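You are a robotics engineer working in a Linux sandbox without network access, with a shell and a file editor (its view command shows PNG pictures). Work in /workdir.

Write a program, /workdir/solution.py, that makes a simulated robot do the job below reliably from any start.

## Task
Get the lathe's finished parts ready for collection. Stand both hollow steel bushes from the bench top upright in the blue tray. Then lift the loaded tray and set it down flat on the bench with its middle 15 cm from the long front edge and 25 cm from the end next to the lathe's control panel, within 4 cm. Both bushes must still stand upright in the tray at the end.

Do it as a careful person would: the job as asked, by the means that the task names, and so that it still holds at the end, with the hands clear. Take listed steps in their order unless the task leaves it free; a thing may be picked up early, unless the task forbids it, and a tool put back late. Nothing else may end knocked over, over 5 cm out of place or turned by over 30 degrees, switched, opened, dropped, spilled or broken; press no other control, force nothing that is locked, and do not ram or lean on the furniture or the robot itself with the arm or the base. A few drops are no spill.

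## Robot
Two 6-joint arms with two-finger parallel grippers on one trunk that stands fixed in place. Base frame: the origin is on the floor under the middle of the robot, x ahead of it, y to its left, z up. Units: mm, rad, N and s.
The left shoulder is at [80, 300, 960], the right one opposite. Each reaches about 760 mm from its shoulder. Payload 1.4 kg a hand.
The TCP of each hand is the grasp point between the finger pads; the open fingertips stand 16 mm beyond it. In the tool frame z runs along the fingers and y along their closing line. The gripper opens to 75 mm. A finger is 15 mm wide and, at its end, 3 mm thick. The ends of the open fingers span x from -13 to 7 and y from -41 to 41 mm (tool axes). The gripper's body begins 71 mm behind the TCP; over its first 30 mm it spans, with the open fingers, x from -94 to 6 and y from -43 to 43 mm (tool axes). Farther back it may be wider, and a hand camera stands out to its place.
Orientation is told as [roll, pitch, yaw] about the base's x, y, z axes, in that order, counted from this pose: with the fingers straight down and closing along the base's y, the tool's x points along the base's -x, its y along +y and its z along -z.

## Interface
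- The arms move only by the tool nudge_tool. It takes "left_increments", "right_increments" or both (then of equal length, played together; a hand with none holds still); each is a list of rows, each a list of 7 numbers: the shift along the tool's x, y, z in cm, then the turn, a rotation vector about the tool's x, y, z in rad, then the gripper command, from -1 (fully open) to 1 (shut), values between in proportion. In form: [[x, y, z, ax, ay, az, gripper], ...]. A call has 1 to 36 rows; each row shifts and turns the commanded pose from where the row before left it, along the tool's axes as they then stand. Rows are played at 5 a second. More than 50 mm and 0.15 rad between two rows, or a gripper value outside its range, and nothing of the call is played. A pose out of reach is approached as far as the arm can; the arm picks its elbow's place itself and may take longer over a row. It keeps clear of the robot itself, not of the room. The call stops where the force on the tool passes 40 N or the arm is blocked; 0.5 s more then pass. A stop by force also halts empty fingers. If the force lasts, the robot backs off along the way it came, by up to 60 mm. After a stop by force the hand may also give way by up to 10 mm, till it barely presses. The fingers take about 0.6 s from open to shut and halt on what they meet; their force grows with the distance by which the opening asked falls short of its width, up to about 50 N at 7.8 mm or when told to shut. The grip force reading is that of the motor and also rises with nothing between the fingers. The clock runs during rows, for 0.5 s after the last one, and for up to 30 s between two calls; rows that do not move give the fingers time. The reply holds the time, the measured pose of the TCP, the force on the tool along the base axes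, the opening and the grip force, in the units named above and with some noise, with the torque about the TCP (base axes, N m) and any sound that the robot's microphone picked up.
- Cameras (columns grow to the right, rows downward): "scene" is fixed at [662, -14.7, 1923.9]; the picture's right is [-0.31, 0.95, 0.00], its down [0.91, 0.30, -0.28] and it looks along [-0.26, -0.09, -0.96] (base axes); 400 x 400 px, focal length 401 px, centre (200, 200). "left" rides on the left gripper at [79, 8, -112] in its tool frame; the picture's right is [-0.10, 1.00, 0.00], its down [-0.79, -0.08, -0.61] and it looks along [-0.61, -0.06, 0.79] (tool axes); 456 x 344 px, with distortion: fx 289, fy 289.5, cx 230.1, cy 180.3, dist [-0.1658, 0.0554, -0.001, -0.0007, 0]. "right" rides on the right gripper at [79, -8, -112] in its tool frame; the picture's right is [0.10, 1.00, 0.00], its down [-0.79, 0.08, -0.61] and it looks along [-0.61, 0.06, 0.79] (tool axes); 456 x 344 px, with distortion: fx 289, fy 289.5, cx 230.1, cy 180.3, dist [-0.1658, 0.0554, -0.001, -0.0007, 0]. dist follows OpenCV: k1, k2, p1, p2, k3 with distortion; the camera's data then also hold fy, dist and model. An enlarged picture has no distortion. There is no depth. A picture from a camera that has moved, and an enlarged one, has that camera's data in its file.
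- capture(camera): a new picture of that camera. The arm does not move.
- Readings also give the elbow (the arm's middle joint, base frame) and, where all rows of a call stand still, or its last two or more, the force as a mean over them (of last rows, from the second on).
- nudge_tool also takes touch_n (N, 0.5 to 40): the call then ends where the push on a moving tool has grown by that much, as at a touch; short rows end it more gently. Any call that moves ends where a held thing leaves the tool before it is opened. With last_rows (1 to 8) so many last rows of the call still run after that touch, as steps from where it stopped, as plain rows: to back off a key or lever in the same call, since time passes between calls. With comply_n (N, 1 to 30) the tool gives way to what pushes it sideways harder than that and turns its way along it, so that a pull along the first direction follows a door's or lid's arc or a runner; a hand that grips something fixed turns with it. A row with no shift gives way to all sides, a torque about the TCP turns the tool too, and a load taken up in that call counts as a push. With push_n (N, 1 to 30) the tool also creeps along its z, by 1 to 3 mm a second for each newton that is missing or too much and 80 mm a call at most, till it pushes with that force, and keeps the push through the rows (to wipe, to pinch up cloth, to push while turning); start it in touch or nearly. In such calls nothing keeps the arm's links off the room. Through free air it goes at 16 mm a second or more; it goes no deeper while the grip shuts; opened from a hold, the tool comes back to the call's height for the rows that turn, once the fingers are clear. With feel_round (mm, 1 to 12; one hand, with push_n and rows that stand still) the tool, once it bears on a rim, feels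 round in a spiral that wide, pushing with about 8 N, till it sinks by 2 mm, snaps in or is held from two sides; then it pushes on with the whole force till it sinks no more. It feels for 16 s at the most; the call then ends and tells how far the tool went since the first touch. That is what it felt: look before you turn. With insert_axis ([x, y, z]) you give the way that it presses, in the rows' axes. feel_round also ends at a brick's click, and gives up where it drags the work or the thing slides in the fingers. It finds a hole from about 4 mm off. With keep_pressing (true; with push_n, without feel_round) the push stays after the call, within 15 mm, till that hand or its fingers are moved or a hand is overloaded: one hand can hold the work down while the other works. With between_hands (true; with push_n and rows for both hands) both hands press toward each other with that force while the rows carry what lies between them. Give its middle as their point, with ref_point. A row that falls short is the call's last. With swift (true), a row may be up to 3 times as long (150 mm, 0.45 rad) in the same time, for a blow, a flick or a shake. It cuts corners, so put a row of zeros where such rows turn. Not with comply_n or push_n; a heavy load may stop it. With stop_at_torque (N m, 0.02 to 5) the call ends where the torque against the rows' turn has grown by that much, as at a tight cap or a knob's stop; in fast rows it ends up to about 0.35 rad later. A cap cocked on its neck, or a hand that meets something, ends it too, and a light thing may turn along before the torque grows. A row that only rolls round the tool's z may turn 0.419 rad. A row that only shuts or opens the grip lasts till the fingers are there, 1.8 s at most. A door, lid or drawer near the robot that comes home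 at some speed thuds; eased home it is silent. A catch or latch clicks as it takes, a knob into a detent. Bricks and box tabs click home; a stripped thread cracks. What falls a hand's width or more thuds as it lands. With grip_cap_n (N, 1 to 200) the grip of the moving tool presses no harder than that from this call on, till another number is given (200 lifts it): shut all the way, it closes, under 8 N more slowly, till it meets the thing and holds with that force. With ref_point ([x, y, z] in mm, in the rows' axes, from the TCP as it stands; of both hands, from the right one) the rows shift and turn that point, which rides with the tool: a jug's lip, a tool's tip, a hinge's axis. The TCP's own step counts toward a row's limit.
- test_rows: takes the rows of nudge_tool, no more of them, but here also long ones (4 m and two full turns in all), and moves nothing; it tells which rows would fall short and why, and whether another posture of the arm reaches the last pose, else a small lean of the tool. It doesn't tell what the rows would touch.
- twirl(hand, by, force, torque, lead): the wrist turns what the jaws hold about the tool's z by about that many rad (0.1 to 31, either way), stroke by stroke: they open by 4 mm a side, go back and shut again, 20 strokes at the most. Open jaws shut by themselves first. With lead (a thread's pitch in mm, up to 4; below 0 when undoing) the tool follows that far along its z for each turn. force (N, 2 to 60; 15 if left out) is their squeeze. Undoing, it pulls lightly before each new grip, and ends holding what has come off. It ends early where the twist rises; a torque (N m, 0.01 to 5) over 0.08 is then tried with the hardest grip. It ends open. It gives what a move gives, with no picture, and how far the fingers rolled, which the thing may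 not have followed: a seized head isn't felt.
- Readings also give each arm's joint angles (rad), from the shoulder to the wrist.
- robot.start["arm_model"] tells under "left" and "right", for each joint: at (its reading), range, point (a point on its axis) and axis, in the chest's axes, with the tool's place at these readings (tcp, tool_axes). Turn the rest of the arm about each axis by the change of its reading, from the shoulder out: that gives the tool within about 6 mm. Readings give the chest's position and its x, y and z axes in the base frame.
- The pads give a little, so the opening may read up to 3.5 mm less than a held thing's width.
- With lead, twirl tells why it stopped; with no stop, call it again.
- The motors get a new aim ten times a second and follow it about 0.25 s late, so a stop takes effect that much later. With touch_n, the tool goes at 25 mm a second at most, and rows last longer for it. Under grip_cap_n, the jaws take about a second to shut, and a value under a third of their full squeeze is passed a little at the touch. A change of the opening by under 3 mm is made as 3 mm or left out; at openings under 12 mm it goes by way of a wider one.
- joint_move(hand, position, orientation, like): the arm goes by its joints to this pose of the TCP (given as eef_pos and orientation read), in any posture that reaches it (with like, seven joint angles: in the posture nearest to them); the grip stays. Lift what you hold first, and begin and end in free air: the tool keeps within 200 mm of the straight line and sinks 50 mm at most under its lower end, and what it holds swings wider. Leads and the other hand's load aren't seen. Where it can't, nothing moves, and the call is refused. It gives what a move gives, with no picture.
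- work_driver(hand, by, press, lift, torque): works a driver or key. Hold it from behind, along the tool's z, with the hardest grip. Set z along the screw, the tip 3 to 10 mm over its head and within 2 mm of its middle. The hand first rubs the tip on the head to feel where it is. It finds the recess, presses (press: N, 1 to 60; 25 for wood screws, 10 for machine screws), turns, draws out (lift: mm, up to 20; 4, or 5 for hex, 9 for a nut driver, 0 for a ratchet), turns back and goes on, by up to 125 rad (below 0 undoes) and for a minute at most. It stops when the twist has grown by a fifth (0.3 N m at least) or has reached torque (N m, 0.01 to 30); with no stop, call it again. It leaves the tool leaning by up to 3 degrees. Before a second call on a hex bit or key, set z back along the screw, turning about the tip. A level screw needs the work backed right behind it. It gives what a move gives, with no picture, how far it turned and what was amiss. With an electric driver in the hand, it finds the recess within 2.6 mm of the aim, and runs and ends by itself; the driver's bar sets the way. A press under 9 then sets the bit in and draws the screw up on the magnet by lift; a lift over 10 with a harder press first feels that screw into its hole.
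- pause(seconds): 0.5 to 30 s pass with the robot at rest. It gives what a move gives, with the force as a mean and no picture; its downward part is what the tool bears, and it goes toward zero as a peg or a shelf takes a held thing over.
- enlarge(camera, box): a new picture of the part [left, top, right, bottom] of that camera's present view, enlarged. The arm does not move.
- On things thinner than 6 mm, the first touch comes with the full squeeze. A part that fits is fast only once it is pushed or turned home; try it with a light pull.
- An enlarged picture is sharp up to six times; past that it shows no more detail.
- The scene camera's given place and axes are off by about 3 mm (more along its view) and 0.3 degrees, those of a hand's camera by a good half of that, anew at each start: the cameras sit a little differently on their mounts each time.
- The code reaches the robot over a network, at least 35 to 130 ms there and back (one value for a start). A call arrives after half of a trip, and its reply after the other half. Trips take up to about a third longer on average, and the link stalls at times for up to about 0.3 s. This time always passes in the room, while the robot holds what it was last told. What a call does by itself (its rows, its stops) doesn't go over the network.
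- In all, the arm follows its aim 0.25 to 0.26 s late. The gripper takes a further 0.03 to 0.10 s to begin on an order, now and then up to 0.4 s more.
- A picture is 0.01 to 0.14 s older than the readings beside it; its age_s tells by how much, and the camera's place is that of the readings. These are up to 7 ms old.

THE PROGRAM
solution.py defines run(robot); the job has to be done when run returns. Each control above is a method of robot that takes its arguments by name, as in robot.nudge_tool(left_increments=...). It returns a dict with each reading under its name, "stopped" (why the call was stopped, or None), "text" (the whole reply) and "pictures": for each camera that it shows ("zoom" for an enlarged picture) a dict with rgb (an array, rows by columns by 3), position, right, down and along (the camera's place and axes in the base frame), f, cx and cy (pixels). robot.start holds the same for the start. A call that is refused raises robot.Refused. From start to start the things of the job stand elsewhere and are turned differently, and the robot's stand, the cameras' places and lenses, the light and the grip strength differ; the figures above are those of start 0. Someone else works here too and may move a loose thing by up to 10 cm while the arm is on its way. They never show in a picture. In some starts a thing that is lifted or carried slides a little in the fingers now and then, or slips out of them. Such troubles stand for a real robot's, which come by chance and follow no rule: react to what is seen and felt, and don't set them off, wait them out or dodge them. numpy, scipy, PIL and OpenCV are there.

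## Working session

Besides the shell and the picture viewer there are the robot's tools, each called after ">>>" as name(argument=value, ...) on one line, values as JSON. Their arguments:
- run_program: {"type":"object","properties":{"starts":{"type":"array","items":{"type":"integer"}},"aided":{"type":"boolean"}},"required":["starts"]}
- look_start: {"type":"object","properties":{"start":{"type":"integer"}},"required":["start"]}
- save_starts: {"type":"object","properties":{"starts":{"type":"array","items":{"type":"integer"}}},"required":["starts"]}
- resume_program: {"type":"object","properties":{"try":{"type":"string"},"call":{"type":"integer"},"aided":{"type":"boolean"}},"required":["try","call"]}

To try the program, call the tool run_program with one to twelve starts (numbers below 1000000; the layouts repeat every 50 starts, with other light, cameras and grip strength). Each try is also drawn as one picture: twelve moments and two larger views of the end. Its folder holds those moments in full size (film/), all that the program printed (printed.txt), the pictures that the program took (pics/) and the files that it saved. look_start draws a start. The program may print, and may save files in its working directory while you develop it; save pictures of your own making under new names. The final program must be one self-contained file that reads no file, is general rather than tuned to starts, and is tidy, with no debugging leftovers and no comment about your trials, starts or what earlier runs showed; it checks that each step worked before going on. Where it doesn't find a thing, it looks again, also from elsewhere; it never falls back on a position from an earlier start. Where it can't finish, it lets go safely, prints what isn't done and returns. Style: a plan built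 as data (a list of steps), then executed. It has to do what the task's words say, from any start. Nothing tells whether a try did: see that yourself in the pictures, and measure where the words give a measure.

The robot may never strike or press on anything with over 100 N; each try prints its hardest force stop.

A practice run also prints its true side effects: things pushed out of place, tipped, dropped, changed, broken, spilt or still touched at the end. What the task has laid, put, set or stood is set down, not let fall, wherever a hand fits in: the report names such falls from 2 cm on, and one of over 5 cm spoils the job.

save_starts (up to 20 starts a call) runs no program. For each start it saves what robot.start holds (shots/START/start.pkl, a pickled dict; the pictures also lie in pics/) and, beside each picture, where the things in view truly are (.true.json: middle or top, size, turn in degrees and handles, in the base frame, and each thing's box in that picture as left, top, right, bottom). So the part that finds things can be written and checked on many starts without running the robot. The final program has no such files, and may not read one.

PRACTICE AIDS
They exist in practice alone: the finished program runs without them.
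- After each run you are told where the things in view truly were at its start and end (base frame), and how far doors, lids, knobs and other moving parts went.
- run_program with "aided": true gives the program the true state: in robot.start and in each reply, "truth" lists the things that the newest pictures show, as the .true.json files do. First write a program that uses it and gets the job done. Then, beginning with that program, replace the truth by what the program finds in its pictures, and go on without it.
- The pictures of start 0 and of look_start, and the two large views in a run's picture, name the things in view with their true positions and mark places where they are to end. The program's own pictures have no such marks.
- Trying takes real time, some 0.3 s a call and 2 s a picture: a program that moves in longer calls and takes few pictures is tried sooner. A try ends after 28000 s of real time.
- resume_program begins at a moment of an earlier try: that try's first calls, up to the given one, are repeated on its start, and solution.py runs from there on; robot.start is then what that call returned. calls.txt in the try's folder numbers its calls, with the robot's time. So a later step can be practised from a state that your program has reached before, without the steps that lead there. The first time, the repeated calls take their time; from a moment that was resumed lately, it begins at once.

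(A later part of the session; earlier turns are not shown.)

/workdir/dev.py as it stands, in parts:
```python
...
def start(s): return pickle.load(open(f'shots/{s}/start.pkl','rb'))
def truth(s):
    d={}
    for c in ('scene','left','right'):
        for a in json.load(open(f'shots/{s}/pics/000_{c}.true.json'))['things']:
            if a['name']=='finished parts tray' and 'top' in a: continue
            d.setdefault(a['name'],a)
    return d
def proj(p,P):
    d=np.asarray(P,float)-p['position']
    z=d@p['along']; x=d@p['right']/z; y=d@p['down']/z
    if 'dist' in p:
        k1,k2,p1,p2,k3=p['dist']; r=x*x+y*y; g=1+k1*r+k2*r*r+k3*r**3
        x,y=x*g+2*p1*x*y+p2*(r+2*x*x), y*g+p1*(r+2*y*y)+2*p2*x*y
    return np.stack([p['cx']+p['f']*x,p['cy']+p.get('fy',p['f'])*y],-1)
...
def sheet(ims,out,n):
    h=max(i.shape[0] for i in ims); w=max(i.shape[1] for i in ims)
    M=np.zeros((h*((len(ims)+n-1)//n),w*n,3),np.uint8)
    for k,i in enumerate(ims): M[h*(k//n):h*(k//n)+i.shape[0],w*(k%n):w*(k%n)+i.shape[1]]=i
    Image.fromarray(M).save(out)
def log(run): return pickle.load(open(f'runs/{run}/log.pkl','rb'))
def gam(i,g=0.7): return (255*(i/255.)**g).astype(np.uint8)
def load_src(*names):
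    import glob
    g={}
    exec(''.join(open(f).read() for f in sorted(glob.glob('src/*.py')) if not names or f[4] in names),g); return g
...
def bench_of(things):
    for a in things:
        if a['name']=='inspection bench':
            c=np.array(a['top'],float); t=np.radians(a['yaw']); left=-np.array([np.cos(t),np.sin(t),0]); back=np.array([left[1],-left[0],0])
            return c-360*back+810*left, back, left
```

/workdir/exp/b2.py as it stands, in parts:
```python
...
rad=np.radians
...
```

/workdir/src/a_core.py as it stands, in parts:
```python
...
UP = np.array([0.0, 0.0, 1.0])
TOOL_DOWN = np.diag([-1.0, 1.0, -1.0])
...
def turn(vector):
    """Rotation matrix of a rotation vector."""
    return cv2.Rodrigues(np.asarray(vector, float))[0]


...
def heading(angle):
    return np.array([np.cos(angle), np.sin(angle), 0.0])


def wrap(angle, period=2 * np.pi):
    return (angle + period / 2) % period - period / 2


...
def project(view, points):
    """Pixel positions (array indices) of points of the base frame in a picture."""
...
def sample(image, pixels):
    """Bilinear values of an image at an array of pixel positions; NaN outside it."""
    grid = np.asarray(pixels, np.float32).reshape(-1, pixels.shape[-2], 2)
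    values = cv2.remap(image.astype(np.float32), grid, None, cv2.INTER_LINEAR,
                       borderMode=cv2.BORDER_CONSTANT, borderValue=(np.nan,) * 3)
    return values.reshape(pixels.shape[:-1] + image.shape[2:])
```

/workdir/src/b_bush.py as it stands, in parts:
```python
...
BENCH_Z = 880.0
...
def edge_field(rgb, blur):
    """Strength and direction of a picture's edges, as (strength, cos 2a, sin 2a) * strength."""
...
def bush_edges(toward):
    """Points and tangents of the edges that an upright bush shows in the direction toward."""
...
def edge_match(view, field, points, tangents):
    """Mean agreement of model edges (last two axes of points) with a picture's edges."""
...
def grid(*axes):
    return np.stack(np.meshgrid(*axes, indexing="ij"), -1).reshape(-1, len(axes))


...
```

>>> run_program(starts=[105,108,113,118,119,122,128,131,135,138,143,147], aided=true)

```text
start 105: the program ran to its end; ended at 12 s after 10 calls; force stops 0; side effects: none; picture: runs/014_start105/film.png
truly, at the start (base frame, mm): turned bush middle [567.0, -219.0, 900.0], turned -144.0 degrees; finished parts tray top [418.0, -85.0, 882.0], turned 79.0 degrees; coolant-wet bush middle [659.0, 90.0, 900.0], turned 139.0 degrees; finished parts tray middle [418.0, -85.0, 894.0], turned 79.0 degrees; inspection bench top [640.0, -360.0, 880.0], turned -90.0 degrees; batch card middle [600.0, -620.0, 881.0], turned -86.0 degrees
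truly, at the end (base frame, mm): turned bush middle [567.0, -219.0, 900.0], turned -144.0 degrees; finished parts tray top [418.0, -85.0, 882.0], turned 79.0 degrees; coolant-wet bush middle [659.0, 90.0, 900.0], turned 139.0 degrees; finished parts tray middle [418.0, -85.0, 894.0], turned 79.0 degrees; inspection bench top [640.0, -360.0, 880.0], turned -90.0 degrees; steel blank middle [382.0, -880.0, 914.0], turned -90.0 degrees; marker pen middle [640.0, -80.0, 889.0], turned -20.0 degrees
ok

start 108: the program ran to its end; ended at 12 s after 10 calls; force stops 0; side effects: none; picture: runs/014_start108/film.png
truly, at the start (base frame, mm): turned bush middle [646.0, -167.0, 900.0], turned -21.0 degrees; finished parts tray top [554.0, 49.0, 882.0], turned -160.0 degrees; coolant-wet bush middle [823.0, 207.0, 900.0], turned -38.0 degrees; finished parts tray middle [554.0, 49.0, 894.0], turned -160.0 degrees; inspection bench top [740.0, -210.0, 880.0], turned -90.0 degrees; parts scale tare button middle [694.0, -345.0, 899.0], slid to -0.0 (shut 0.0, open 2.0); batch card middle [700.0, -470.0, 881.0], turned -86.0 degrees
truly, at the end (base frame, mm): turned bush middle [646.0, -167.0, 900.0], turned -21.0 degrees; finished parts tray top [554.0, 49.0, 882.0], turned -160.0 degrees; coolant-wet bush middle [823.0, 207.0, 900.0], turned -38.0 degrees; finished parts tray middle [554.0, 49.0, 894.0], turned -160.0 degrees; inspection bench top [740.0, -210.0, 880.0], turned -90.0 degrees; steel blank middle [482.0, -730.0, 914.0], turned -90.0 degrees; steel blank middle [482.0, -810.0, 914.0], turned -90.0 degrees; steel blank middle [558.0, -730.0, 914.0], turned -90.0 degrees
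truly, parts that move: parts scale tare button slides from 0 (shut) to 2 (open) mm: -0 at the start, -0 to -0 on the way, -0 at the end
ok

start 113: the program ran to its end; ended at 13 s after 10 calls; force stops 0; side effects: none; picture: runs/014_start113/film.png
truly, at the start (base frame, mm): turned bush middle [558.0, -323.0, 900.0], turned 87.0 degrees; finished parts tray top [588.0, -109.0, 882.0], turned -99.0 degrees; coolant-wet bush middle [751.0, -11.0, 900.0], turned 102.0 degrees; finished parts tray middle [588.0, -109.0, 894.0], turned -99.0 degrees; inspection bench top [740.0, -410.0, 880.0], turned -90.0 degrees
truly, at the end (base frame, mm): turned bush middle [558.0, -323.0, 900.0], turned 87.0 degrees; finished parts tray top [588.0, -109.0, 882.0], turned -99.0 degrees; coolant-wet bush middle [751.0, -11.0, 900.0], turned 102.0 degrees; finished parts tray middle [588.0, -109.0, 894.0], turned -99.0 degrees; inspection bench top [740.0, -410.0, 880.0], turned -90.0 degrees
ok

start 118: the program ran to its end; ended at 13 s after 10 calls; force stops 0; side effects: none; picture: runs/014_start118/film.png
truly, at the start (base frame, mm): turned bush middle [363.0, -237.0, 900.0], turned 130.0 degrees; finished parts tray top [366.0, -60.0, 882.0], turned -90.0 degrees; coolant-wet bush middle [633.0, 82.0, 900.0], turned 17.0 degrees; finished parts tray middle [366.0, -60.0, 894.0], turned -90.0 degrees; inspection bench top [640.0, -360.0, 880.0], turned -90.0 degrees; hex key set middle [536.0, -210.0, 894.0], turned -75.0 degrees; batch card middle [600.0, -620.0, 881.0], turned -86.0 degrees; marker pen middle [536.0, -80.0, 889.0], turned -20.0 degrees
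truly, at the end (base frame, mm): turned bush middle [363.0, -237.0, 900.0], turned 130.0 degrees; finished parts tray top [366.0, -60.0, 882.0], turned -90.0 degrees; coolant-wet bush middle [633.0, 82.0, 900.0], turned 17.0 degrees; finished parts tray middle [366.0, -60.0, 894.0], turned -90.0 degrees; inspection bench top [640.0, -360.0, 880.0], turned -90.0 degrees; marker pen middle [536.0, -80.0, 889.0], turned -20.0 degrees; hex key set middle [536.0, -210.0, 894.0], turned -75.0 degrees; steel blank middle [382.0, -880.0, 914.0], turned -90.0 degrees; batch card middle [600.0, -620.0, 881.0], turned -86.0 degrees
ok

start 119: the program ran to its end; ended at 13 s after 10 calls; force stops 0; side effects: none; picture: runs/014_start119/film.png
truly, at the start (base frame, mm): turned bush middle [591.0, -250.0, 900.0], turned -130.0 degrees; finished parts tray top [485.0, -70.0, 882.0], turned 3.0 degrees; coolant-wet bush middle [670.0, 97.0, 900.0], turned -2.0 degrees; finished parts tray middle [485.0, -70.0, 894.0], turned 3.0 degrees; hex key set middle [710.0, -197.0, 894.0], turned -75.0 degrees
truly, at the end (base frame, mm): turned bush middle [591.0, -250.0, 900.0], turned -130.0 degrees; finished parts tray top [485.0, -70.0, 882.0], turned 3.0 degrees; coolant-wet bush middle [670.0, 97.0, 900.0], turned -2.0 degrees; finished parts tray middle [485.0, -70.0, 894.0], turned 3.0 degrees
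ok

start 122: the program ran to its end; ended at 13 s after 10 calls; force stops 0; side effects: none; picture: runs/014_start122/film.png
truly, at the start (base frame, mm): turned bush middle [397.0, -271.0, 900.0], turned 45.0 degrees; finished parts tray top [447.0, -56.0, 882.0], turned 89.0 degrees; coolant-wet bush middle [599.0, 160.0, 900.0], turned 54.0 degrees; finished parts tray middle [447.0, -56.0, 894.0], turned 89.0 degrees; inspection bench top [690.0, -410.0, 880.0], turned -90.0 degrees; parts scale tare button middle [644.0, -545.0, 899.0], slid to -0.0 (shut 0.0, open 2.0); batch card middle [650.0, -670.0, 881.0], turned -86.0 degrees
truly, at the end (base frame, mm): turned bush middle [397.0, -271.0, 900.0], turned 45.0 degrees; finished parts tray top [447.0, -56.0, 882.0], turned 89.0 degrees; coolant-wet bush middle [599.0, 160.0, 900.0], turned 54.0 degrees; finished parts tray middle [447.0, -56.0, 894.0], turned 89.0 degrees; inspection bench top [690.0, -410.0, 880.0], turned -90.0 degrees; marker pen middle [660.0, -77.0, 889.0], turned -20.0 degrees
truly, parts that move: parts scale tare button slides from 0 (shut) to 2 (open) mm: -0 at the start, -0 to -0 on the way, -0 at the end
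ok

start 128: the program ran to its end; ended at 12 s after 10 calls; force stops 0; side effects: none; picture: runs/014_start128/film.png
truly, at the start (base frame, mm): turned bush middle [491.0, -368.0, 900.0], turned 152.0 degrees; finished parts tray top [422.0, -62.0, 882.0], turned 63.0 degrees; coolant-wet bush middle [581.0, 132.0, 900.0], turned -48.0 degrees; finished parts tray middle [422.0, -62.0, 894.0], turned 63.0 degrees; inspection bench top [640.0, -360.0, 880.0], turned -90.0 degrees; parts scale tare button middle [594.0, -495.0, 899.0], slid to -0.0 (shut 0.0, open 2.0); batch card middle [600.0, -620.0, 881.0], turned -86.0 degrees
truly, at the end (base frame, mm): turned bush middle [491.0, -368.0, 900.0], turned 152.0 degrees; finished parts tray top [422.0, -62.0, 882.0], turned 63.0 degrees; coolant-wet bush middle [581.0, 132.0, 900.0], turned -48.0 degrees; finished parts tray middle [422.0, -62.0, 894.0], turned 63.0 degrees; inspection bench top [640.0, -360.0, 880.0], turned -90.0 degrees; steel blank middle [382.0, -880.0, 914.0], turned -90.0 degrees; parts scale tare button middle [594.0, -495.0, 899.0], slid to -0.0 (shut 0.0, open 2.0)
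truly, parts that move: parts scale tare button slides from 0 (shut) to 2 (open) mm: -0 at the start, -0 to -0 on the way, -0 at the end
ok

start 131: the program ran to its end; ended at 12 s after 10 calls; force stops 0; side effects: none; picture: runs/014_start131/film.png
truly, at the start (base frame, mm): turned bush middle [411.0, -210.0, 900.0], turned 123.0 degrees; finished parts tray top [504.0, -10.0, 882.0], turned -90.0 degrees; coolant-wet bush middle [812.0, 129.0, 900.0], turned 95.0 degrees; finished parts tray middle [504.0, -10.0, 894.0], turned -90.0 degrees; inspection bench top [740.0, -310.0, 880.0], turned -90.0 degrees; hex key set middle [674.0, -160.0, 894.0], turned -75.0 degrees
truly, at the end (base frame, mm): turned bush middle [411.0, -210.0, 900.0], turned 123.0 degrees; finished parts tray top [504.0, -10.0, 882.0], turned -90.0 degrees; coolant-wet bush middle [812.0, 129.0, 900.0], turned 95.0 degrees; finished parts tray middle [504.0, -10.0, 894.0], turned -90.0 degrees; inspection bench top [740.0, -310.0, 880.0], turned -90.0 degrees; marker pen middle [674.0, -30.0, 889.0], turned -20.0 degrees; steel blank middle [482.0, -830.0, 914.0], turned -90.0 degrees
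ok

start 135: the program ran to its end; ended at 12 s after 10 calls; force stops 0; side effects: none; picture: runs/014_start135/film.png
truly, at the start (base frame, mm): turned bush middle [567.0, -311.0, 900.0], turned 136.0 degrees; finished parts tray top [487.0, -115.0, 882.0], turned 133.0 degrees; coolant-wet bush middle [674.0, 73.0, 900.0], turned -95.0 degrees; finished parts tray middle [487.0, -115.0, 894.0], turned 133.0 degrees; inspection bench top [740.0, -410.0, 880.0], turned -90.0 degrees
truly, at the end (base frame, mm): turned bush middle [567.0, -311.0, 900.0], turned 136.0 degrees; finished parts tray top [487.0, -115.0, 882.0], turned 133.0 degrees; coolant-wet bush middle [674.0, 73.0, 900.0], turned -95.0 degrees; finished parts tray middle [487.0, -115.0, 894.0], turned 133.0 degrees; inspection bench top [740.0, -410.0, 880.0], turned -90.0 degrees
ok

start 138: the program ran to its end; ended at 12 s after 10 calls; force stops 0; side effects: none; picture: runs/014_start138/film.png
truly, at the start (base frame, mm): turned bush middle [543.0, -202.0, 900.0], turned 81.0 degrees; finished parts tray top [458.0, 106.0, 882.0], turned -76.0 degrees; coolant-wet bush middle [740.0, 284.0, 900.0], turned -142.0 degrees; finished parts tray middle [458.0, 106.0, 894.0], turned -76.0 degrees; inspection bench top [690.0, -160.0, 880.0], turned -90.0 degrees; batch card middle [650.0, -420.0, 881.0], turned -86.0 degrees; steel blank middle [432.0, -680.0, 914.0], turned -90.0 degrees; marker pen middle [660.0, 93.0, 889.0], turned -20.0 degrees; parts scale middle [730.0, -240.0, 889.0], turned -90.0 degrees; hex key set middle [660.0, -37.0, 894.0], turned -75.0 degrees
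truly, at the end (base frame, mm): turned bush middle [543.0, -202.0, 900.0], turned 81.0 degrees; finished parts tray top [458.0, 106.0, 882.0], turned -76.0 degrees; coolant-wet bush middle [740.0, 284.0, 900.0], turned -142.0 degrees; finished parts tray middle [458.0, 106.0, 894.0], turned -76.0 degrees; inspection bench top [690.0, -160.0, 880.0], turned -90.0 degrees; steel blank middle [432.0, -680.0, 914.0], turned -90.0 degrees; steel blank middle [432.0, -760.0, 914.0], turned -90.0 degrees; marker pen middle [660.0, 93.0, 889.0], turned -20.0 degrees; steel blank middle [508.0, -680.0, 914.0], turned -90.0 degrees; blank tray middle [470.0, -760.0, 894.0], turned -90.0 degrees; hex key set middle [660.0, -37.0, 894.0], turned -75.0 degrees; steel blank middle [432.0, -840.0, 914.0], turned -90.0 degrees
ok

start 143: the program ran to its end; ended at 12 s after 10 calls; force stops 0; side effects: none; picture: runs/014_start143/film.png
truly, at the start (base frame, mm): turned bush middle [558.0, -225.0, 900.0], turned 107.0 degrees; finished parts tray top [584.0, -10.0, 882.0], turned -90.0 degrees; coolant-wet bush middle [824.0, 163.0, 900.0], turned -162.0 degrees; finished parts tray middle [584.0, -10.0, 894.0], turned -90.0 degrees; hex key set middle [754.0, -160.0, 894.0], turned -75.0 degrees
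truly, at the end (base frame, mm): turned bush middle [558.0, -225.0, 900.0], turned 107.0 degrees; finished parts tray top [584.0, -10.0, 882.0], turned -90.0 degrees; coolant-wet bush middle [824.0, 163.0, 900.0], turned -162.0 degrees; finished parts tray middle [584.0, -10.0, 894.0], turned -90.0 degrees; inspection bench top [840.0, -310.0, 880.0], turned -90.0 degrees
ok

start 147: the program ran to its end; ended at 13 s after 10 calls; force stops 0; side effects: none; picture: runs/014_start147/film.png
truly, at the start (base frame, mm): turned bush middle [459.0, -351.0, 900.0], turned -114.0 degrees; finished parts tray top [397.0, -160.0, 882.0], turned -90.0 degrees; coolant-wet bush middle [595.0, -19.0, 900.0], turned -159.0 degrees; finished parts tray middle [397.0, -160.0, 894.0], turned -90.0 degrees; inspection bench top [690.0, -460.0, 880.0], turned -90.0 degrees; hex key set middle [567.0, -310.0, 894.0], turned -75.0 degrees; marker pen middle [567.0, -180.0, 889.0], turned -20.0 degrees
truly, at the end (base frame, mm): turned bush middle [459.0, -351.0, 900.0], turned -114.0 degrees; finished parts tray top [397.0, -160.0, 882.0], turned -90.0 degrees; coolant-wet bush middle [595.0, -19.0, 900.0], turned -159.0 degrees; finished parts tray middle [397.0, -160.0, 894.0], turned -90.0 degrees; inspection bench top [690.0, -460.0, 880.0], turned -90.0 degrees; marker pen middle [567.0, -180.0, 889.0], turned -20.0 degrees
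ok
```

```bash
cd /workdir; cat >> dev.py <<'EOF'
import glob
def surveys():
    out={}
    for d in sorted(glob.glob('runs/01[34]_start*')):
        out[int(d.split('start')[1])]={t:r for t,r in pickle.load(open(d+'/log.pkl','rb'))}
    return out
EOF
python3 -c "
from dev import *
S=surveys()
sheet([gam(S[s]['scene']['pictures']['scene']['rgb']) for s in S if s not in (100,101,139)],'v.png',4)"
```

```text
(no output)
```

View /workdir/v.png

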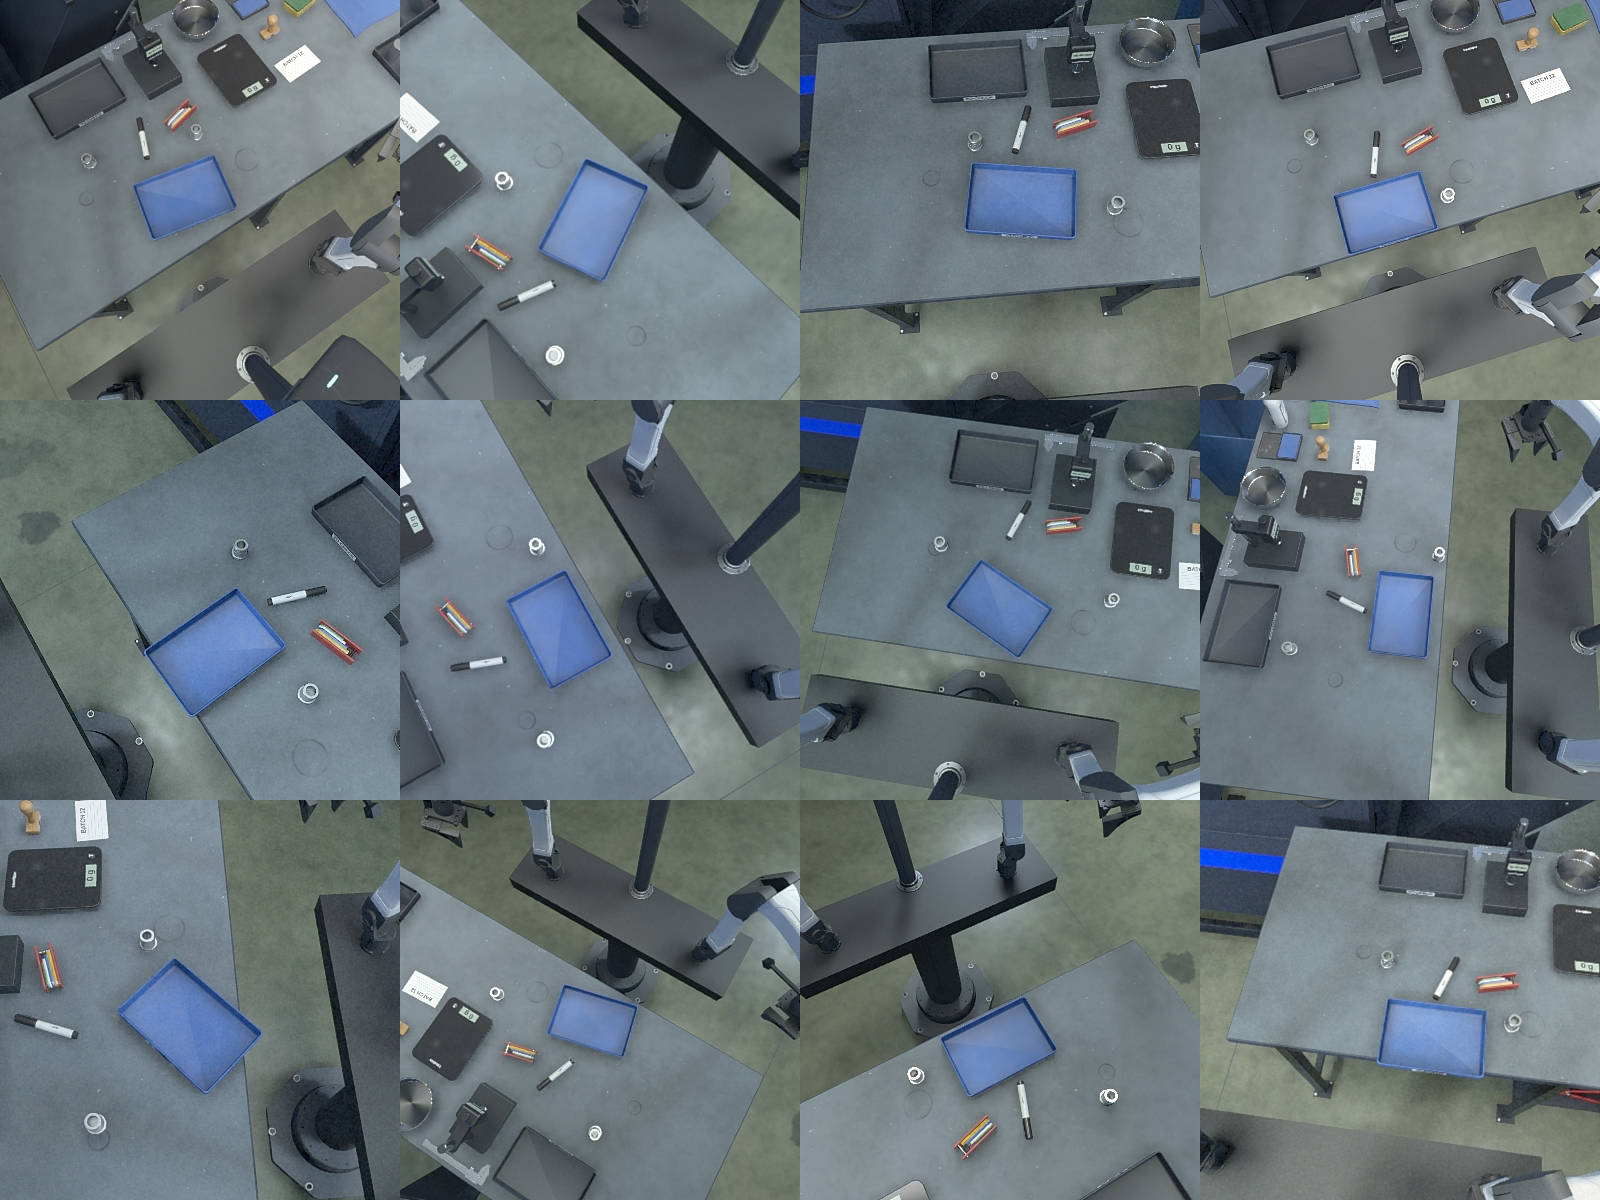

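```bash
cd /workdir; cat > src/c_scene.py <<'EOF'


# ---------------------------------------------------------------- seeing the tray and the bench

TRAY_HALF, TRAY_HEIGHT, TRAY_FLOOR, TRAY_WALL = np.array([125.0, 85.0]), 28.0, 4.0, 3.0
BENCH_DEPTH = 720.0
MAP_STEP, MAP_ORIGIN, MAP_SHAPE = 2.5, np.array([150.0, -750.0]), (420, 680)


def map_points(z):
    cells = np.moveaxis(np.indices(MAP_SHAPE), 0, -1)
    return np.dstack([MAP_ORIGIN + cells * MAP_STEP, np.full(MAP_SHAPE, z)])


def map_values(layer, points):
    return sample(layer, ((points[..., :2] - MAP_ORIGIN) / MAP_STEP)[..., ::-1])


def plan_view(view, image, z):
    """An image laid out on the level plane at height z, rows along x; NaN where nothing is seen."""
    points = map_points(z)
    pixels = project(view, points)
    pixels[(points - view["position"]) @ view["along"] < 50] = -9
    return sample(image, pixels)


def blueness(rgb):
    image = cv2.GaussianBlur(rgb.astype(np.float32), (0, 0), 0.7)
    return (image[..., 2] - image[..., :2].mean(-1)) / (image.mean(-1) + 20)


def spot_tray(view):
    """Rough middle, heading and match of the tray-sized blue patch on the bench."""
    blue = plan_view(view, blueness(view["rgb"]), BENCH_Z + TRAY_HEIGHT / 2)[::2, ::2]
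    near = np.hypot(*np.moveaxis(map_points(0)[::2, ::2, :2] - [500, 0], -1, 0)) < 450
    blue = np.nan_to_num(np.clip((blue - np.nanmedian(blue[near]) - 0.15) / 0.2, 0, 1))
    offsets = grid(*[np.arange(-36, 37) * 2 * MAP_STEP] * 2)
    best = (-1.0, None, None)
    for yaw in np.arange(0, np.pi, np.pi / 36):
        beyond = (np.abs(offsets @ turn(UP * yaw)[:2, :2]) - TRAY_HALF).max(1).reshape(73, 73)
        inside, around = beyond < -3, (beyond > 8) & (beyond < 28)
        match = cv2.filter2D(blue, -1, inside / inside.sum() - around / around.sum(), borderType=cv2.BORDER_CONSTANT)
        cell = np.unravel_index(np.argmax(match * near), match.shape)
        if match[cell] > best[0]:
            best = (match[cell], np.append(MAP_ORIGIN + np.array(cell) * 2 * MAP_STEP, BENCH_Z), yaw)
    return best[1], best[2], best[0]


def tray_outline(eye):
    """Points and tangents, in the tray's own frame, of its outline as seen from eye."""
    points, tangents = [], []
    for k in range(4):
        out, along = heading(k * np.pi / 2), heading((k + 1) * np.pi / 2)
        half, length = TRAY_HALF[k % 2], TRAY_HALF[1 - k % 2]
        z = 1.0 if eye @ out > half else TRAY_HEIGHT
        for s in np.arange(14 - length, length - 13, 4.0):
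            points.append(out * half + along * s + UP * z)
            tangents.append(along)
    return np.array(points), np.array(tangents)


def fit_tray(view, middle, axes, spread):
    """Middle, axes and seen share of the tray near a guess.

    spread tells how far the guess may be off: level shift, height, turn and tilt (mm, rad).
    """
    blue = np.clip(blueness(view["rgb"]), -0.1, 0.6)
    if "hidden" in view:
        blue[view["hidden"]] = np.nan
    sigma = np.array(spread, float)[[0, 0, 1, 3, 3, 2]]
    scale = view["f"] / np.linalg.norm(view["position"] - middle)

    def posed(x):
        return middle + x[:3] * sigma[:3], turn(x[3:] * sigma[3:]) @ axes

    x, share = np.zeros(6), 0.0
    for reach in (45, 25, 12, 6, 4):
        p, R = posed(x)
        points, tangents = tray_outline((view["position"] - p) @ R)
        pixels = project(view, p + points @ R.T)
        normals = (project(view, p + (points + tangents) @ R.T) - pixels) @ [[0, 1], [-1, 0]]
        normals /= np.linalg.norm(normals, axis=1, keepdims=True) + 1e-9
        offsets = np.linspace(-reach * scale - 4, reach * scale + 4, 161)
        profiles = sample(blue, pixels[:, None] + offsets[:, None] * normals[:, None])
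        blur = max(1.0, reach * scale / 12) / (offsets[1] - offsets[0])
        falls = -ndimage.gaussian_filter1d(profiles, blur, axis=1, order=1, truncate=2.5) * blur * 2.5
        picks = np.argmax(np.nan_to_num(falls) * (1 - 0.5 * (offsets / offsets[-1]) ** 2), 1)
        good = np.nan_to_num(falls[np.arange(len(picks)), picks]) > 0.1
        if good.sum() < 15:
            return middle, axes, 0.0
        targets = pixels + offsets[picks, None] * normals

        def misses(x):
            p, R = posed(x)
            return ((project(view, p + points[good] @ R.T) - targets[good]) * normals[good]).sum(1) / scale

        def cost(x):
            miss = misses(x) / max(reach / 6, 0.8)
            return np.append(0.4 * np.sign(miss) * np.sqrt(np.log1p(miss ** 2)), x)

        x = least_squares(cost, x, diff_step=None, x_scale=1.0, max_nfev=25).x
        share = (np.abs(misses(x)) < 2.5).sum() / len(points)
    return (*posed(x), share)


def spot_bushes(view, count):
    """Feet of the places in a wide picture that look most like an upright bush."""
    field = edge_field(view["rgb"], 0.6)
    feet = map_points(BENCH_Z + 2)
    match = np.zeros(MAP_SHAPE, np.float32)
    for i, j in grid(np.arange(40, 320, 40), np.arange(80, 520, 40)):
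        tile = feet[i:i + 40, j:j + 40].reshape(-1, 1, 3)
        points, tangents = bush_edges(view["position"] - tile.mean((0, 1)))
        match[i:i + 40, j:j + 40] = edge_match(view, field, tile + points[::2], tangents[::2]).reshape(40, 40)
    peaks = np.argwhere((match == ndimage.maximum_filter(match, 21)) & (match > 0.05))
    peaks = peaks[np.argsort(-match[tuple(peaks.T)])[:count]]
    return [(feet[i, j], match[i, j]) for i, j in peaks]
EOF
cat > t1.py <<'EOF'
from dev import *
import time
G=load_src(); globals().update(G); np.set_printoptions(precision=1,suppress=True,linewidth=150)
S=surveys()
D=[(s,S[s]['scene']['pictures']['scene']) for s in S]+[(s,start(s)['pictures']['scene']) for s in range(50)]
for s,v in D:
    T=truth(s%50); t=T['finished parts tray']; t0=time.time()
    c,y,m=spot_tray(v); p,R,sh=fit_tray(v,c,turn(UP*y),(20,.01,.1,1e-4)); t1=time.time()
    o=f"{s} tray m{m:.2f} d{(p-t['centre'])[:2]} y{np.degrees(wrap(np.arctan2(R[1,0],R[0,0])-np.radians(t['yaw']),np.pi)):.1f} sh{sh:.2f}"
    C=spot_bushes(v,10)
    o+=' | '+' '.join(('*' if min(np.linalg.norm((f-T[n]['centre'])[:2]) for n in ('turned bush','coolant-wet bush'))<15 else '')+'%.0f'%(100*k) for f,k in C[:6])
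    print(o, '%.1f %.1f'%(t1-t0,time.time()-t1) if s==100 else '')
EOF
python3 t1.py
```

```text
100 tray m0.99 d[-0.6 -3.6] y-0.0 sh0.96 | *68 *64 31 26 24 22 0.4 0.9
101 tray m0.98 d[ 0.7 -2.2] y0.1 sh0.80 | *65 *54 40 25 25 24 
139 tray m0.99 d[-6.4  1.5] y0.0 sh1.00 | *73 *67 28 24 23 23 
105 tray m1.00 d[-4.8 -2.2] y0.2 sh1.00 | *40 *33 28 28 28 24 
108 tray m0.98 d[-0.5 -0.2] y0.7 sh1.00 | *69 *69 36 26 23 23 
113 tray m1.00 d[ 4.7 -3. ] y-0.1 sh0.91 | *59 *39 28 26 25 20 
118 tray m0.99 d[-0.4 -3.7] y-0.0 sh1.00 | *68 *43 28 24 24 23 
119 tray m0.99 d[4.6 4.3] y0.2 sh0.99 | *67 *60 23 18 17 17 
122 tray m1.00 d[3.8 5.6] y0.5 sh1.00 | *73 *67 36 34 27 25 
128 tray m1.00 d[-1.  -2.2] y0.2 sh1.00 | *58 *56 31 23 22 22 
131 tray m1.00 d[2.9 7.1] y0.8 sh0.99 | *55 *44 38 33 22 21 
135 tray m1.00 d[2.9 0.8] y0.1 sh1.00 | *71 *64 36 19 18 18 
138 tray m0.99 d[3.4 0.4] y-0.2 sh1.00 | *65 *62 41 28 28 20 
143 tray m0.98 d[-2.8 -1.2] y-0.1 sh1.00 | *79 *70 31 29 26 26 
147 tray m1.00 d[ 1.  -0.4] y-0.1 sh0.95 | *49 *43 30 28 27 24 
0 tray m0.98 d[-0.5 -8.3] y0.5 sh0.88 | *60 *52 34 24 23 22 
1 tray m0.98 d[4.6 3.6] y-0.1 sh0.88 | *62 *60 30 25 22 22 
2 tray m0.99 d[2.8 2.2] y-0.3 sh0.99 | *57 26 25 25 *25 21 
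3 tray m0.98 d[2.6 0.5] y-0.1 sh1.00 | *67 *52 27 21 19 17 
4 tray m1.00 d[ 2.8 -2.1] y-0.1 sh1.00 | *49 *33 27 26 26 25 
5 tray m1.00 d[-6.2  3.1] y0.0 sh1.00 | *62 *60 34 26 24 22 
6 tray m1.00 d[2.9 3.6] y0.0 sh1.00 | *41 *36 28 26 25 24 
7 tray m0.99 d[-0.6  2.2] y0.3 sh0.99 | *61 *41 30 26 23 20 
8 tray m0.98 d[-1.6  2.3] y0.2 sh1.00 | *69 *66 37 30 25 23 
9 tray m0.98 d[4.6 0.8] y-0.4 sh1.00 | *64 *57 26 21 20 20 
10 tray m1.00 d[0.7 1.6] y-0.2 sh1.00 | *52 *48 23 22 21 21 
11 tray m1.00 d[0.6 1. ] y0.1 sh0.98 | *62 *51 30 27 27 22 
12 tray m0.99 d[-4.7 -8. ] y0.4 sh1.00 | *59 *50 33 24 23 22 
13 tray m1.00 d[0.3 1.4] y0.2 sh0.83 | *60 *55 40 20 20 18 
14 tray m1.00 d[ 0.7 -0.4] y-0.0 sh1.00 | *61 *61 28 25 25 22 
15 tray m1.00 d[8.4 1.2] y-0.3 sh0.98 | *47 *41 25 24 23 23 
16 tray m1.00 d[-1.5 -0.9] y0.8 sh1.00 | *68 *64 30 24 22 21 
17 tray m0.99 d[ 4.8 -5.3] y0.2 sh1.00 | *63 *61 27 26 24 22 
18 tray m0.99 d[0.  5.5] y0.1 sh0.91 | *67 *55 31 30 24 22 
19 tray m1.00 d[-5.3 -0.2] y0.0 sh0.99 | *58 *55 26 24 21 20 
20 tray m0.96 d[-0.2  2.6] y-0.4 sh0.88 | *63 *55 33 30 24 22 
21 tray m0.99 d[3.2 3.7] y0.1 sh1.00 | *72 *63 31 21 20 19 
22 tray m0.97 d[-0.3 -2.2] y0.5 sh1.00 | *64 *62 27 25 24 23 
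23 tray m1.00 d[5.1 0.9] y0.1 sh1.00 | *53 *50 34 31 25 25 
24 tray m0.99 d[ 7.6 -5.1] y-0.1 sh1.00 | *60 *51 32 29 27 25 
25 tray m0.99 d[-2.8 -0.5] y-0.3 sh1.00 | *56 *51 29 27 26 24 
26 tray m0.99 d[ 4.6 -4.9] y0.0 sh1.00 | *64 *57 40 26 25 23 
27 tray m0.98 d[ 0.7 -0.3] y0.6 sh0.83 | *56 *46 25 25 24 23 
28 tray m1.00 d[-4.9  0.7] y0.5 sh1.00 | *49 *49 26 25 24 24 
29 tray m1.00 d[-5.3  1.2] y0.4 sh1.00 | *57 *55 36 23 22 22 
30 tray m0.97 d[1.2 6.5] y-0.2 sh1.00 | *68 *67 29 25 23 22 
31 tray m0.98 d[-3.5 -1.2] y0.1 sh1.00 | *67 *54 37 25 24 24 
32 tray m0.99 d[-0.4 -2.9] y-0.5 sh1.00 | *59 *56 36 22 21 21 
33 tray m0.99 d[ 3.  -6.5] y-0.0 sh0.99 | *59 *56 29 29 23 21 
34 tray m0.99 d[-0.8  5.3] y-0.3 sh0.98 | *45 *35 26 25 21 21 
35 tray m1.00 d[ 0.6 -0.5] y0.5 sh0.99 | *49 *45 24 23 19 19 
36 tray m1.00 d[ 0.7 -2.5] y0.3 sh0.95 | *58 *53 30 29 28 25 
37 tray m0.98 d[ 1.6 -1.1] y-0.4 sh1.00 | *64 *48 25 24 22 20 
38 tray m0.98 d[ 3.1 -1.1] y-0.1 sh0.96 | *53 *51 37 27 21 20 
39 tray m0.98 d[-2.2  1.6] y-0.1 sh1.00 | *62 *44 26 23 21 20 
40 tray m0.99 d[ 1.7 -0.6] y0.2 sh0.99 | *58 *56 31 28 25 23 
41 tray m0.99 d[-2.4 -6.7] y-0.2 sh1.00 | *61 *58 32 20 19 19 
42 tray m0.99 d[6.7 0.6] y-0.1 sh1.00 | *61 *47 26 21 20 20 
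43 tray m0.98 d[1.5 4.6] y0.2 sh1.00 | *56 *55 29 21 20 20 
44 tray m0.96 d[ 6.4 -2.7] y-0.0 sh1.00 | *63 *62 26 23 22 22 
45 tray m0.98 d[4.1 1.8] y0.1 sh0.91 | *57 *49 36 26 26 23 
46 tray m0.99 d[-5.7  4.5] y0.3 sh0.72 | *62 *59 32 28 25 23 
47 tray m0.99 d[-4.9  1. ] y0.4 sh1.00 | *64 *59 29 24 21 21 
48 tray m0.99 d[ 6.9 -3.2] y-0.5 sh0.92 | *69 *55 29 28 25 24 
49 tray m1.00 d[0.6 4.3] y0.4 sh1.00 | *67 *44 34 25 24 24 
```

```bash
cd /workdir; cat >> src/c_scene.py <<'EOF'


def bench_likeness(view, sure):
    """Plan view of how closely the colour matches that of the bench top round the point sure."""
    logs = np.log(cv2.GaussianBlur(view["rgb"].astype(np.float32), (0, 0), 1.0) + 8)
    tone = np.dstack([(logs[..., 2] - logs[..., 1]) / 0.09, (logs[..., 0] - logs[..., 1]) / 0.09, logs[..., 1] / 0.55])
    if "hidden" in view:
        tone[view["hidden"]] = np.nan
    tone = plan_view(view, tone, BENCH_Z)
    near = tone[(np.linalg.norm(map_points(0)[..., :2] - sure[:2], axis=-1) < 160) & np.isfinite(tone).all(-1)]
    if len(near) < 200:
        return np.full(MAP_SHAPE, np.nan, np.float32)
    usual = np.median(near, 0)
    for _ in range(5):
        usual = np.average(near, 0, np.exp(-2 * ((near - usual) ** 2).sum(1)) + 1e-9)
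    return np.exp(-((tone - usual) ** 2).sum(-1)).astype(np.float32)


def bench_edge(likeness, angles, allowed):
    """Straight border of the bench: its outward heading, a point on it and the length that is seen.

    allowed tells for an array of points whether the border may pass there.
    """
    smooth = cv2.GaussianBlur(likeness, (0, 0), 1.0)
    falls = -np.nan_to_num(np.dstack(np.gradient(smooth)))
    points = map_points(BENCH_Z)
    keep = (np.linalg.norm(falls, axis=-1) > 0.04) & allowed(points)
    points, falls = points[keep], falls[keep]
    best = (0.0, np.zeros(3), 0.0)
    for angle in angles if len(points) else ():
        out = heading(angle)
        beyond = np.nan_to_num(map_values(smooth, points[None] + out * np.array([15, 35, 60])[:, None, None]))
        square = np.clip(falls @ out[:2] / np.linalg.norm(falls, axis=1), 0, 1) ** 8
        weights = falls @ out[:2] * square * (1 - beyond.max(0)) * MAP_STEP
        offsets = points @ out
        bins = np.round(offsets - offsets.min()).astype(int)
        lengths = np.convolve(np.bincount(bins, weights), np.cos(np.linspace(-1.4, 1.4, 23)))
        if lengths.max() > best[2]:
            on = np.abs(bins + 11 - np.argmax(lengths)) < 9
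            best = (angle, np.average(points[on], 0, weights[on] + 1e-9), lengths.max())
    return best
EOF
cat > t2.py <<'EOF'
from dev import *
import time
G=load_src(); globals().update(G); np.set_printoptions(precision=1,suppress=True,linewidth=150)
S=surveys(); rad=np.radians
D=[(s,S[s]['scene']['pictures']['scene']) for s in S]+[(s,start(s)['pictures']['scene']) for s in range(50)]
ims=[];oo=[]
for s,v in D:
    T=truth(s%50); t=T['finished parts tray']; t0=time.time()
    B=bench_of(T.values()) or bench_of([dict(name='inspection bench',top=[690,{22:-410}.get(s%50,-360),880],yaw=-90)])
    c=np.array(t['centre']); L=bench_likeness(v,c+[200,0,0])
    a,p,n=bench_edge(L,rad(np.arange(120,241,1.0)),lambda P:(np.linalg.norm(P[...,:2]-c[:2],axis=-1)<650)&(P[...,0]>200))
    a,p,n=bench_edge(L,a+rad(np.arange(-1,1.1,.2)),lambda P:np.abs((P-p)@heading(a))<25)
    back=-heading(a); left=heading(a-np.pi/2)
    a2,p2,n2=bench_edge(L,a-np.pi/2+rad(np.arange(-1,1.1,.5)),lambda P:((P-c)@left>150)&(np.abs((P-p)@back-360)<360))
    corner=p+left*((p2-p)@left); goal=corner+150*back-250*left; g0=B[0]+150*B[1]-250*B[2]
    oo.append(f"{s}: {n:.0f} {np.degrees(wrap(a-np.pi-np.arctan2(B[1][1],B[1][0]))):.1f} {(p-B[0])@B[1]:.0f} | {n2:.0f} {(goal-g0)[:2].round()}"+(' %.1f'%(time.time()-t0) if s==100 else ''))
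    if s>=100: ims.append(np.repeat((np.nan_to_num(L,nan=.3)*255).astype(np.uint8)[::-2,::-2,None],3,2))
for i in range(0,len(oo),3): print(''.join(o.ljust(48) for o in oo[i:i+3]))
sheet(ims,'v.png',4)
EOF
python3 t2.py
```

```text
100: 638 -0.2 -3 | 181 [-1. -6.] 0.4            101: 652 0.0 3 | 239 [ 3. -9.]                  139: 400 0.2 1 | 251 [-3.  3.]                  
105: 796 0.0 -7 | 139 [-7. -7.]                 108: 758 0.2 2 | 11 [-0. -2.]                   113: 483 0.0 2 | 346 [ 2. -6.]                  
118: 641 0.2 -2 | 44 [-3. -8.]                  119: 361 0.2 3 | 478 [ 3. -3.]                  122: 800 0.2 5 | 64 [4. 2.]                     
128: 771 -0.2 -2 | 518 [-1. -8.]                131: 862 0.6 5 | 165 [0. 5.]                    135: 594 -0.2 3 | 1 [   4. -348.]               
138: 981 0.0 4 | 294 [4. 1.]                    143: 578 0.0 -0 | 193 [-0. -5.]                 147: 418 0.0 2 | 526 [ 2. -3.]                  
0: 298 0.4 3 | 235 [ 1. -7.]                    1: 287 0.2 9 | 16 [   9. -214.]                 2: 319 0.0 0 | 399 [0. 0.]                      
3: 319 0.0 1 | 177 [ 1. -6.]                    4: 292 0.0 1 | 176 [ 1. -2.]                    5: 483 0.0 -5 | 0 [  -5. -382.]                 
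6: 261 0.2 4 | 363 [3. 1.]                      7: 252 0.2 -2 | 47 [  -2. -111.]                8: 474 -0.4 -2 | 95 [1. 1.]                     
9: 320 0.2 3 | 354 [ 2. -1.]                    10: 292 0.0 0 | 397 [ 0. -4.]                   11: 429 0.0 1 | 466 [ 1. -5.]                   
12: 525 -0.2 -4 | 192 [-3. -9.]                 13: 502 0.2 3 | 7 [   2. -153.]                 14: 381 -0.2 1 | 174 [ 2. -6.]                  
15: 203 2.2 178 | 18 [ 172. -139.]              16: 650 0.6 -1 | 75 [-4. -6.]                   17: 302 0.0 4 | 90 [ 4. -5.]                    
18: 317 0.2 1 | 79 [-1.  1.]                    19: 187 0.0 -4 | 44 [ -4. -66.]                 20: 267 -0.2 -0 | 447 [ 0. -1.]                 
21: 375 -0.2 3 | 363 [4. 3.]                    22: 441 0.2 1 | 231 [-0. -6.]                   23: 485 -0.2 3 | 436 [ 5. -1.]                  
24: 518 -0.2 4 | 426 [ 5. -6.]                  25: 354 -0.6 -5 | 134 [ 0. -3.]                 26: 488 0.0 5 | 329 [ 5. -5.]                   
27: 310 0.2 1 | 380 [-0. -4.]                   28: 522 0.2 -4 | 59 [ -5. -62.]                 29: 281 3.4 333 | 188 [309.  -1.]               
30: 381 0.2 2 | 186 [  1. -45.]                 31: 516 0.2 -4 | 406 [-5. -3.]                  32: 469 0.0 -0 | 7 [  -0. -272.]                
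33: 493 -0.2 3 | 365 [  4. -10.]                34: 265 0.2 -2 | 267 [-3.  6.]                  35: 297 0.0 2 | 183 [ 2. -3.]                   
36: 216 2.4 163 | 0 [ 166. -332.]               37: 343 0.2 5 | 18 [   4. -222.]                38: 471 0.0 5 | 180 [ 5. -5.]                   
39: 499 -0.2 -1 | 325 [ 1. -2.]                 40: 391 0.0 2 | 468 [ 2. -5.]                   41: 530 0.0 -2 | 346 [ -2. -10.]                
42: 588 -0.2 7 | 54 [9. 0.]                     43: 485 0.0 1 | 175 [1. 6.]                     44: 234 0.2 9 | 238 [ 8. -8.]                   
45: 393 0.2 6 | 240 [ 5. -1.]                   46: 363 0.0 -8 | 409 [-8.  4.]                  47: 201 -1.2 157 | 0 [ 157. -306.]              
48: 287 -0.8 6 | 355 [10. -6.]                  49: 259 0.4 1 | 266 [-1. -1.]                   
```

View /workdir/v.png

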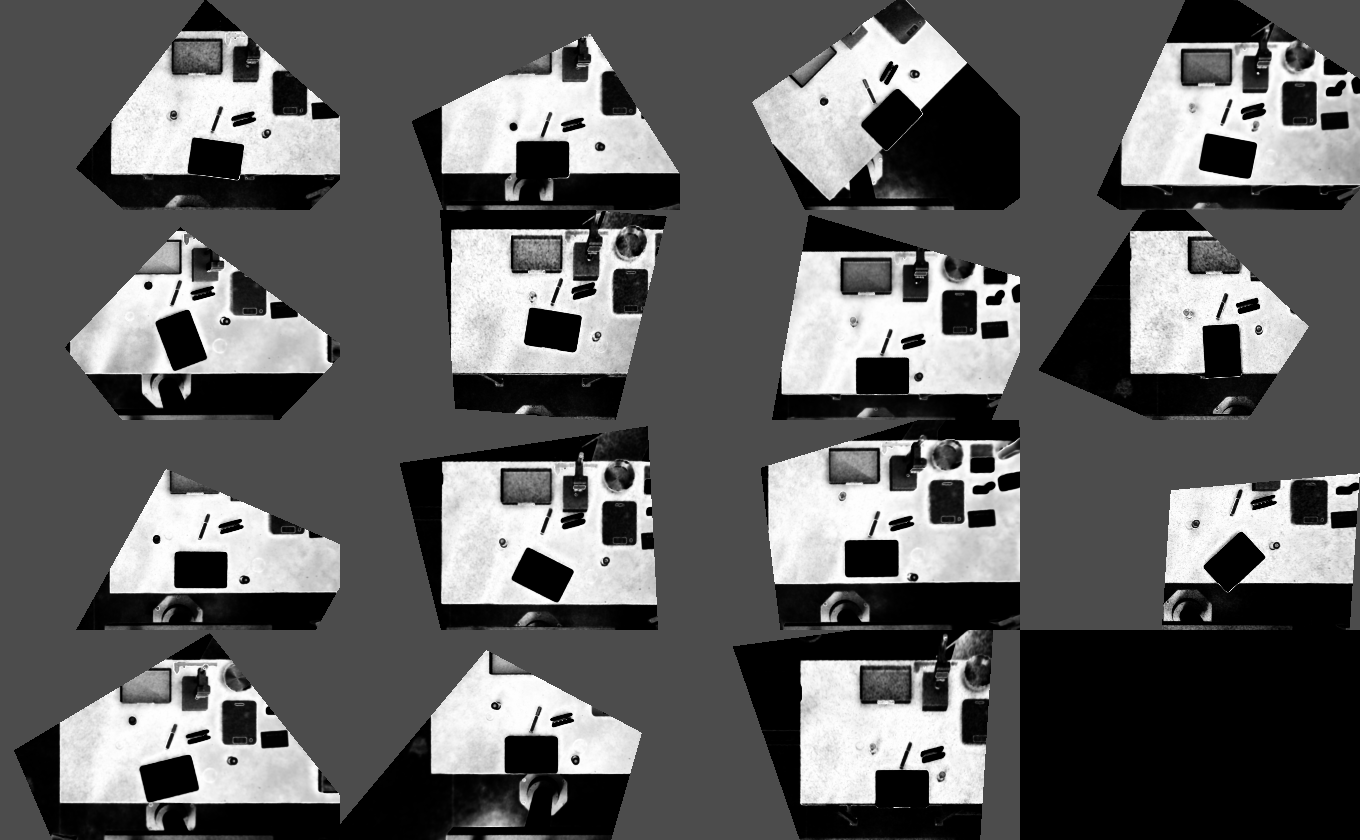

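```bash
cd /workdir; cat > t3.py <<'EOF'
from dev import *
G=load_src(); globals().update(G)
def finger_corners(opening,side):
    rows=[(16,-5,6,3),(0,-18,7,8),(-58,-72,7,22),(-71,-72,7,22)]
    return np.array([[x,side*(opening/2+y),z] for z,x0,x1,t in rows for x in (x0,x1) for y in (0,t)])
def pose(r,h): return np.array(r[h+'_eef_pos'],float), Rotation.from_euler('xyz',r[h+'_orientation']).as_matrix()@TOOL_DOWN
ims=[]
S=surveys(); L=[r for t,r in log(sorted(glob.glob('runs/*_start42'))[-1][5:]) if t in('tray35',)] 
import os
for d in sorted(glob.glob('runs/0*/log.pkl')):
    for t,r in pickle.load(open(d,'rb')):
        if t=='tray35' and len(L)<1: L.append(r)
for r in [S[100]['view1']]+L[:1]:
    v=r['pictures']['left']; p,R=pose(r,'left'); im=cv2.resize(gam(v['rgb'],.55),None,fx=2,fy=2,interpolation=cv2.INTER_CUBIC)
    for s in (1,-1):
        for u in project(v,finger_corners(r['left_grip_width'],s)@R.T+p): cv2.circle(im,tuple(((u+.5)*2).astype(int)),3,(255,0,0),-1)
    for y in np.arange(-60,61,10):
        u=project(v,R@[6,y,-71]+p); cv2.circle(im,tuple(((u+.5)*2).astype(int)),3,(255,255,0),-1)
    ims.append(im); print(r['left_grip_width'],{k:v[k] for k in v if k!='rgb'})
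sheet(ims,'v.png',2)
EOF
python3 t3.py
```

```text
75.0 {'position': array([ 259.6,  388.1, 1128.9]), 'right': array([-0.289 ,  0.9572,  0.0204]), 'down': array([0.6222, 0.1716, 0.7638]), 'along': array([ 0.7276,  0.2333, -0.6451]), 'f': 289.0, 'cx': 230.1, 'cy': 180.3, 'fy': 289.5, 'dist': array([-0.1658,  0.0554, -0.001 , -0.0007,  0.    ]), 'model': 'radial', 'age_s': 0.046}
34.2 {'position': array([ 278.4,   70.6, 1010.9]), 'right': array([0.0926, 0.995 , 0.037 ]), 'down': array([ 0.4534, -0.0753,  0.8882]), 'along': array([ 0.8865, -0.0655, -0.458 ]), 'f': 289.0, 'cx': 230.1, 'cy': 180.3, 'fy': 289.5, 'dist': array([-0.1658,  0.0554, -0.001 , -0.0007,  0.    ]), 'model': 'radial', 'age_s': 0.123}
```

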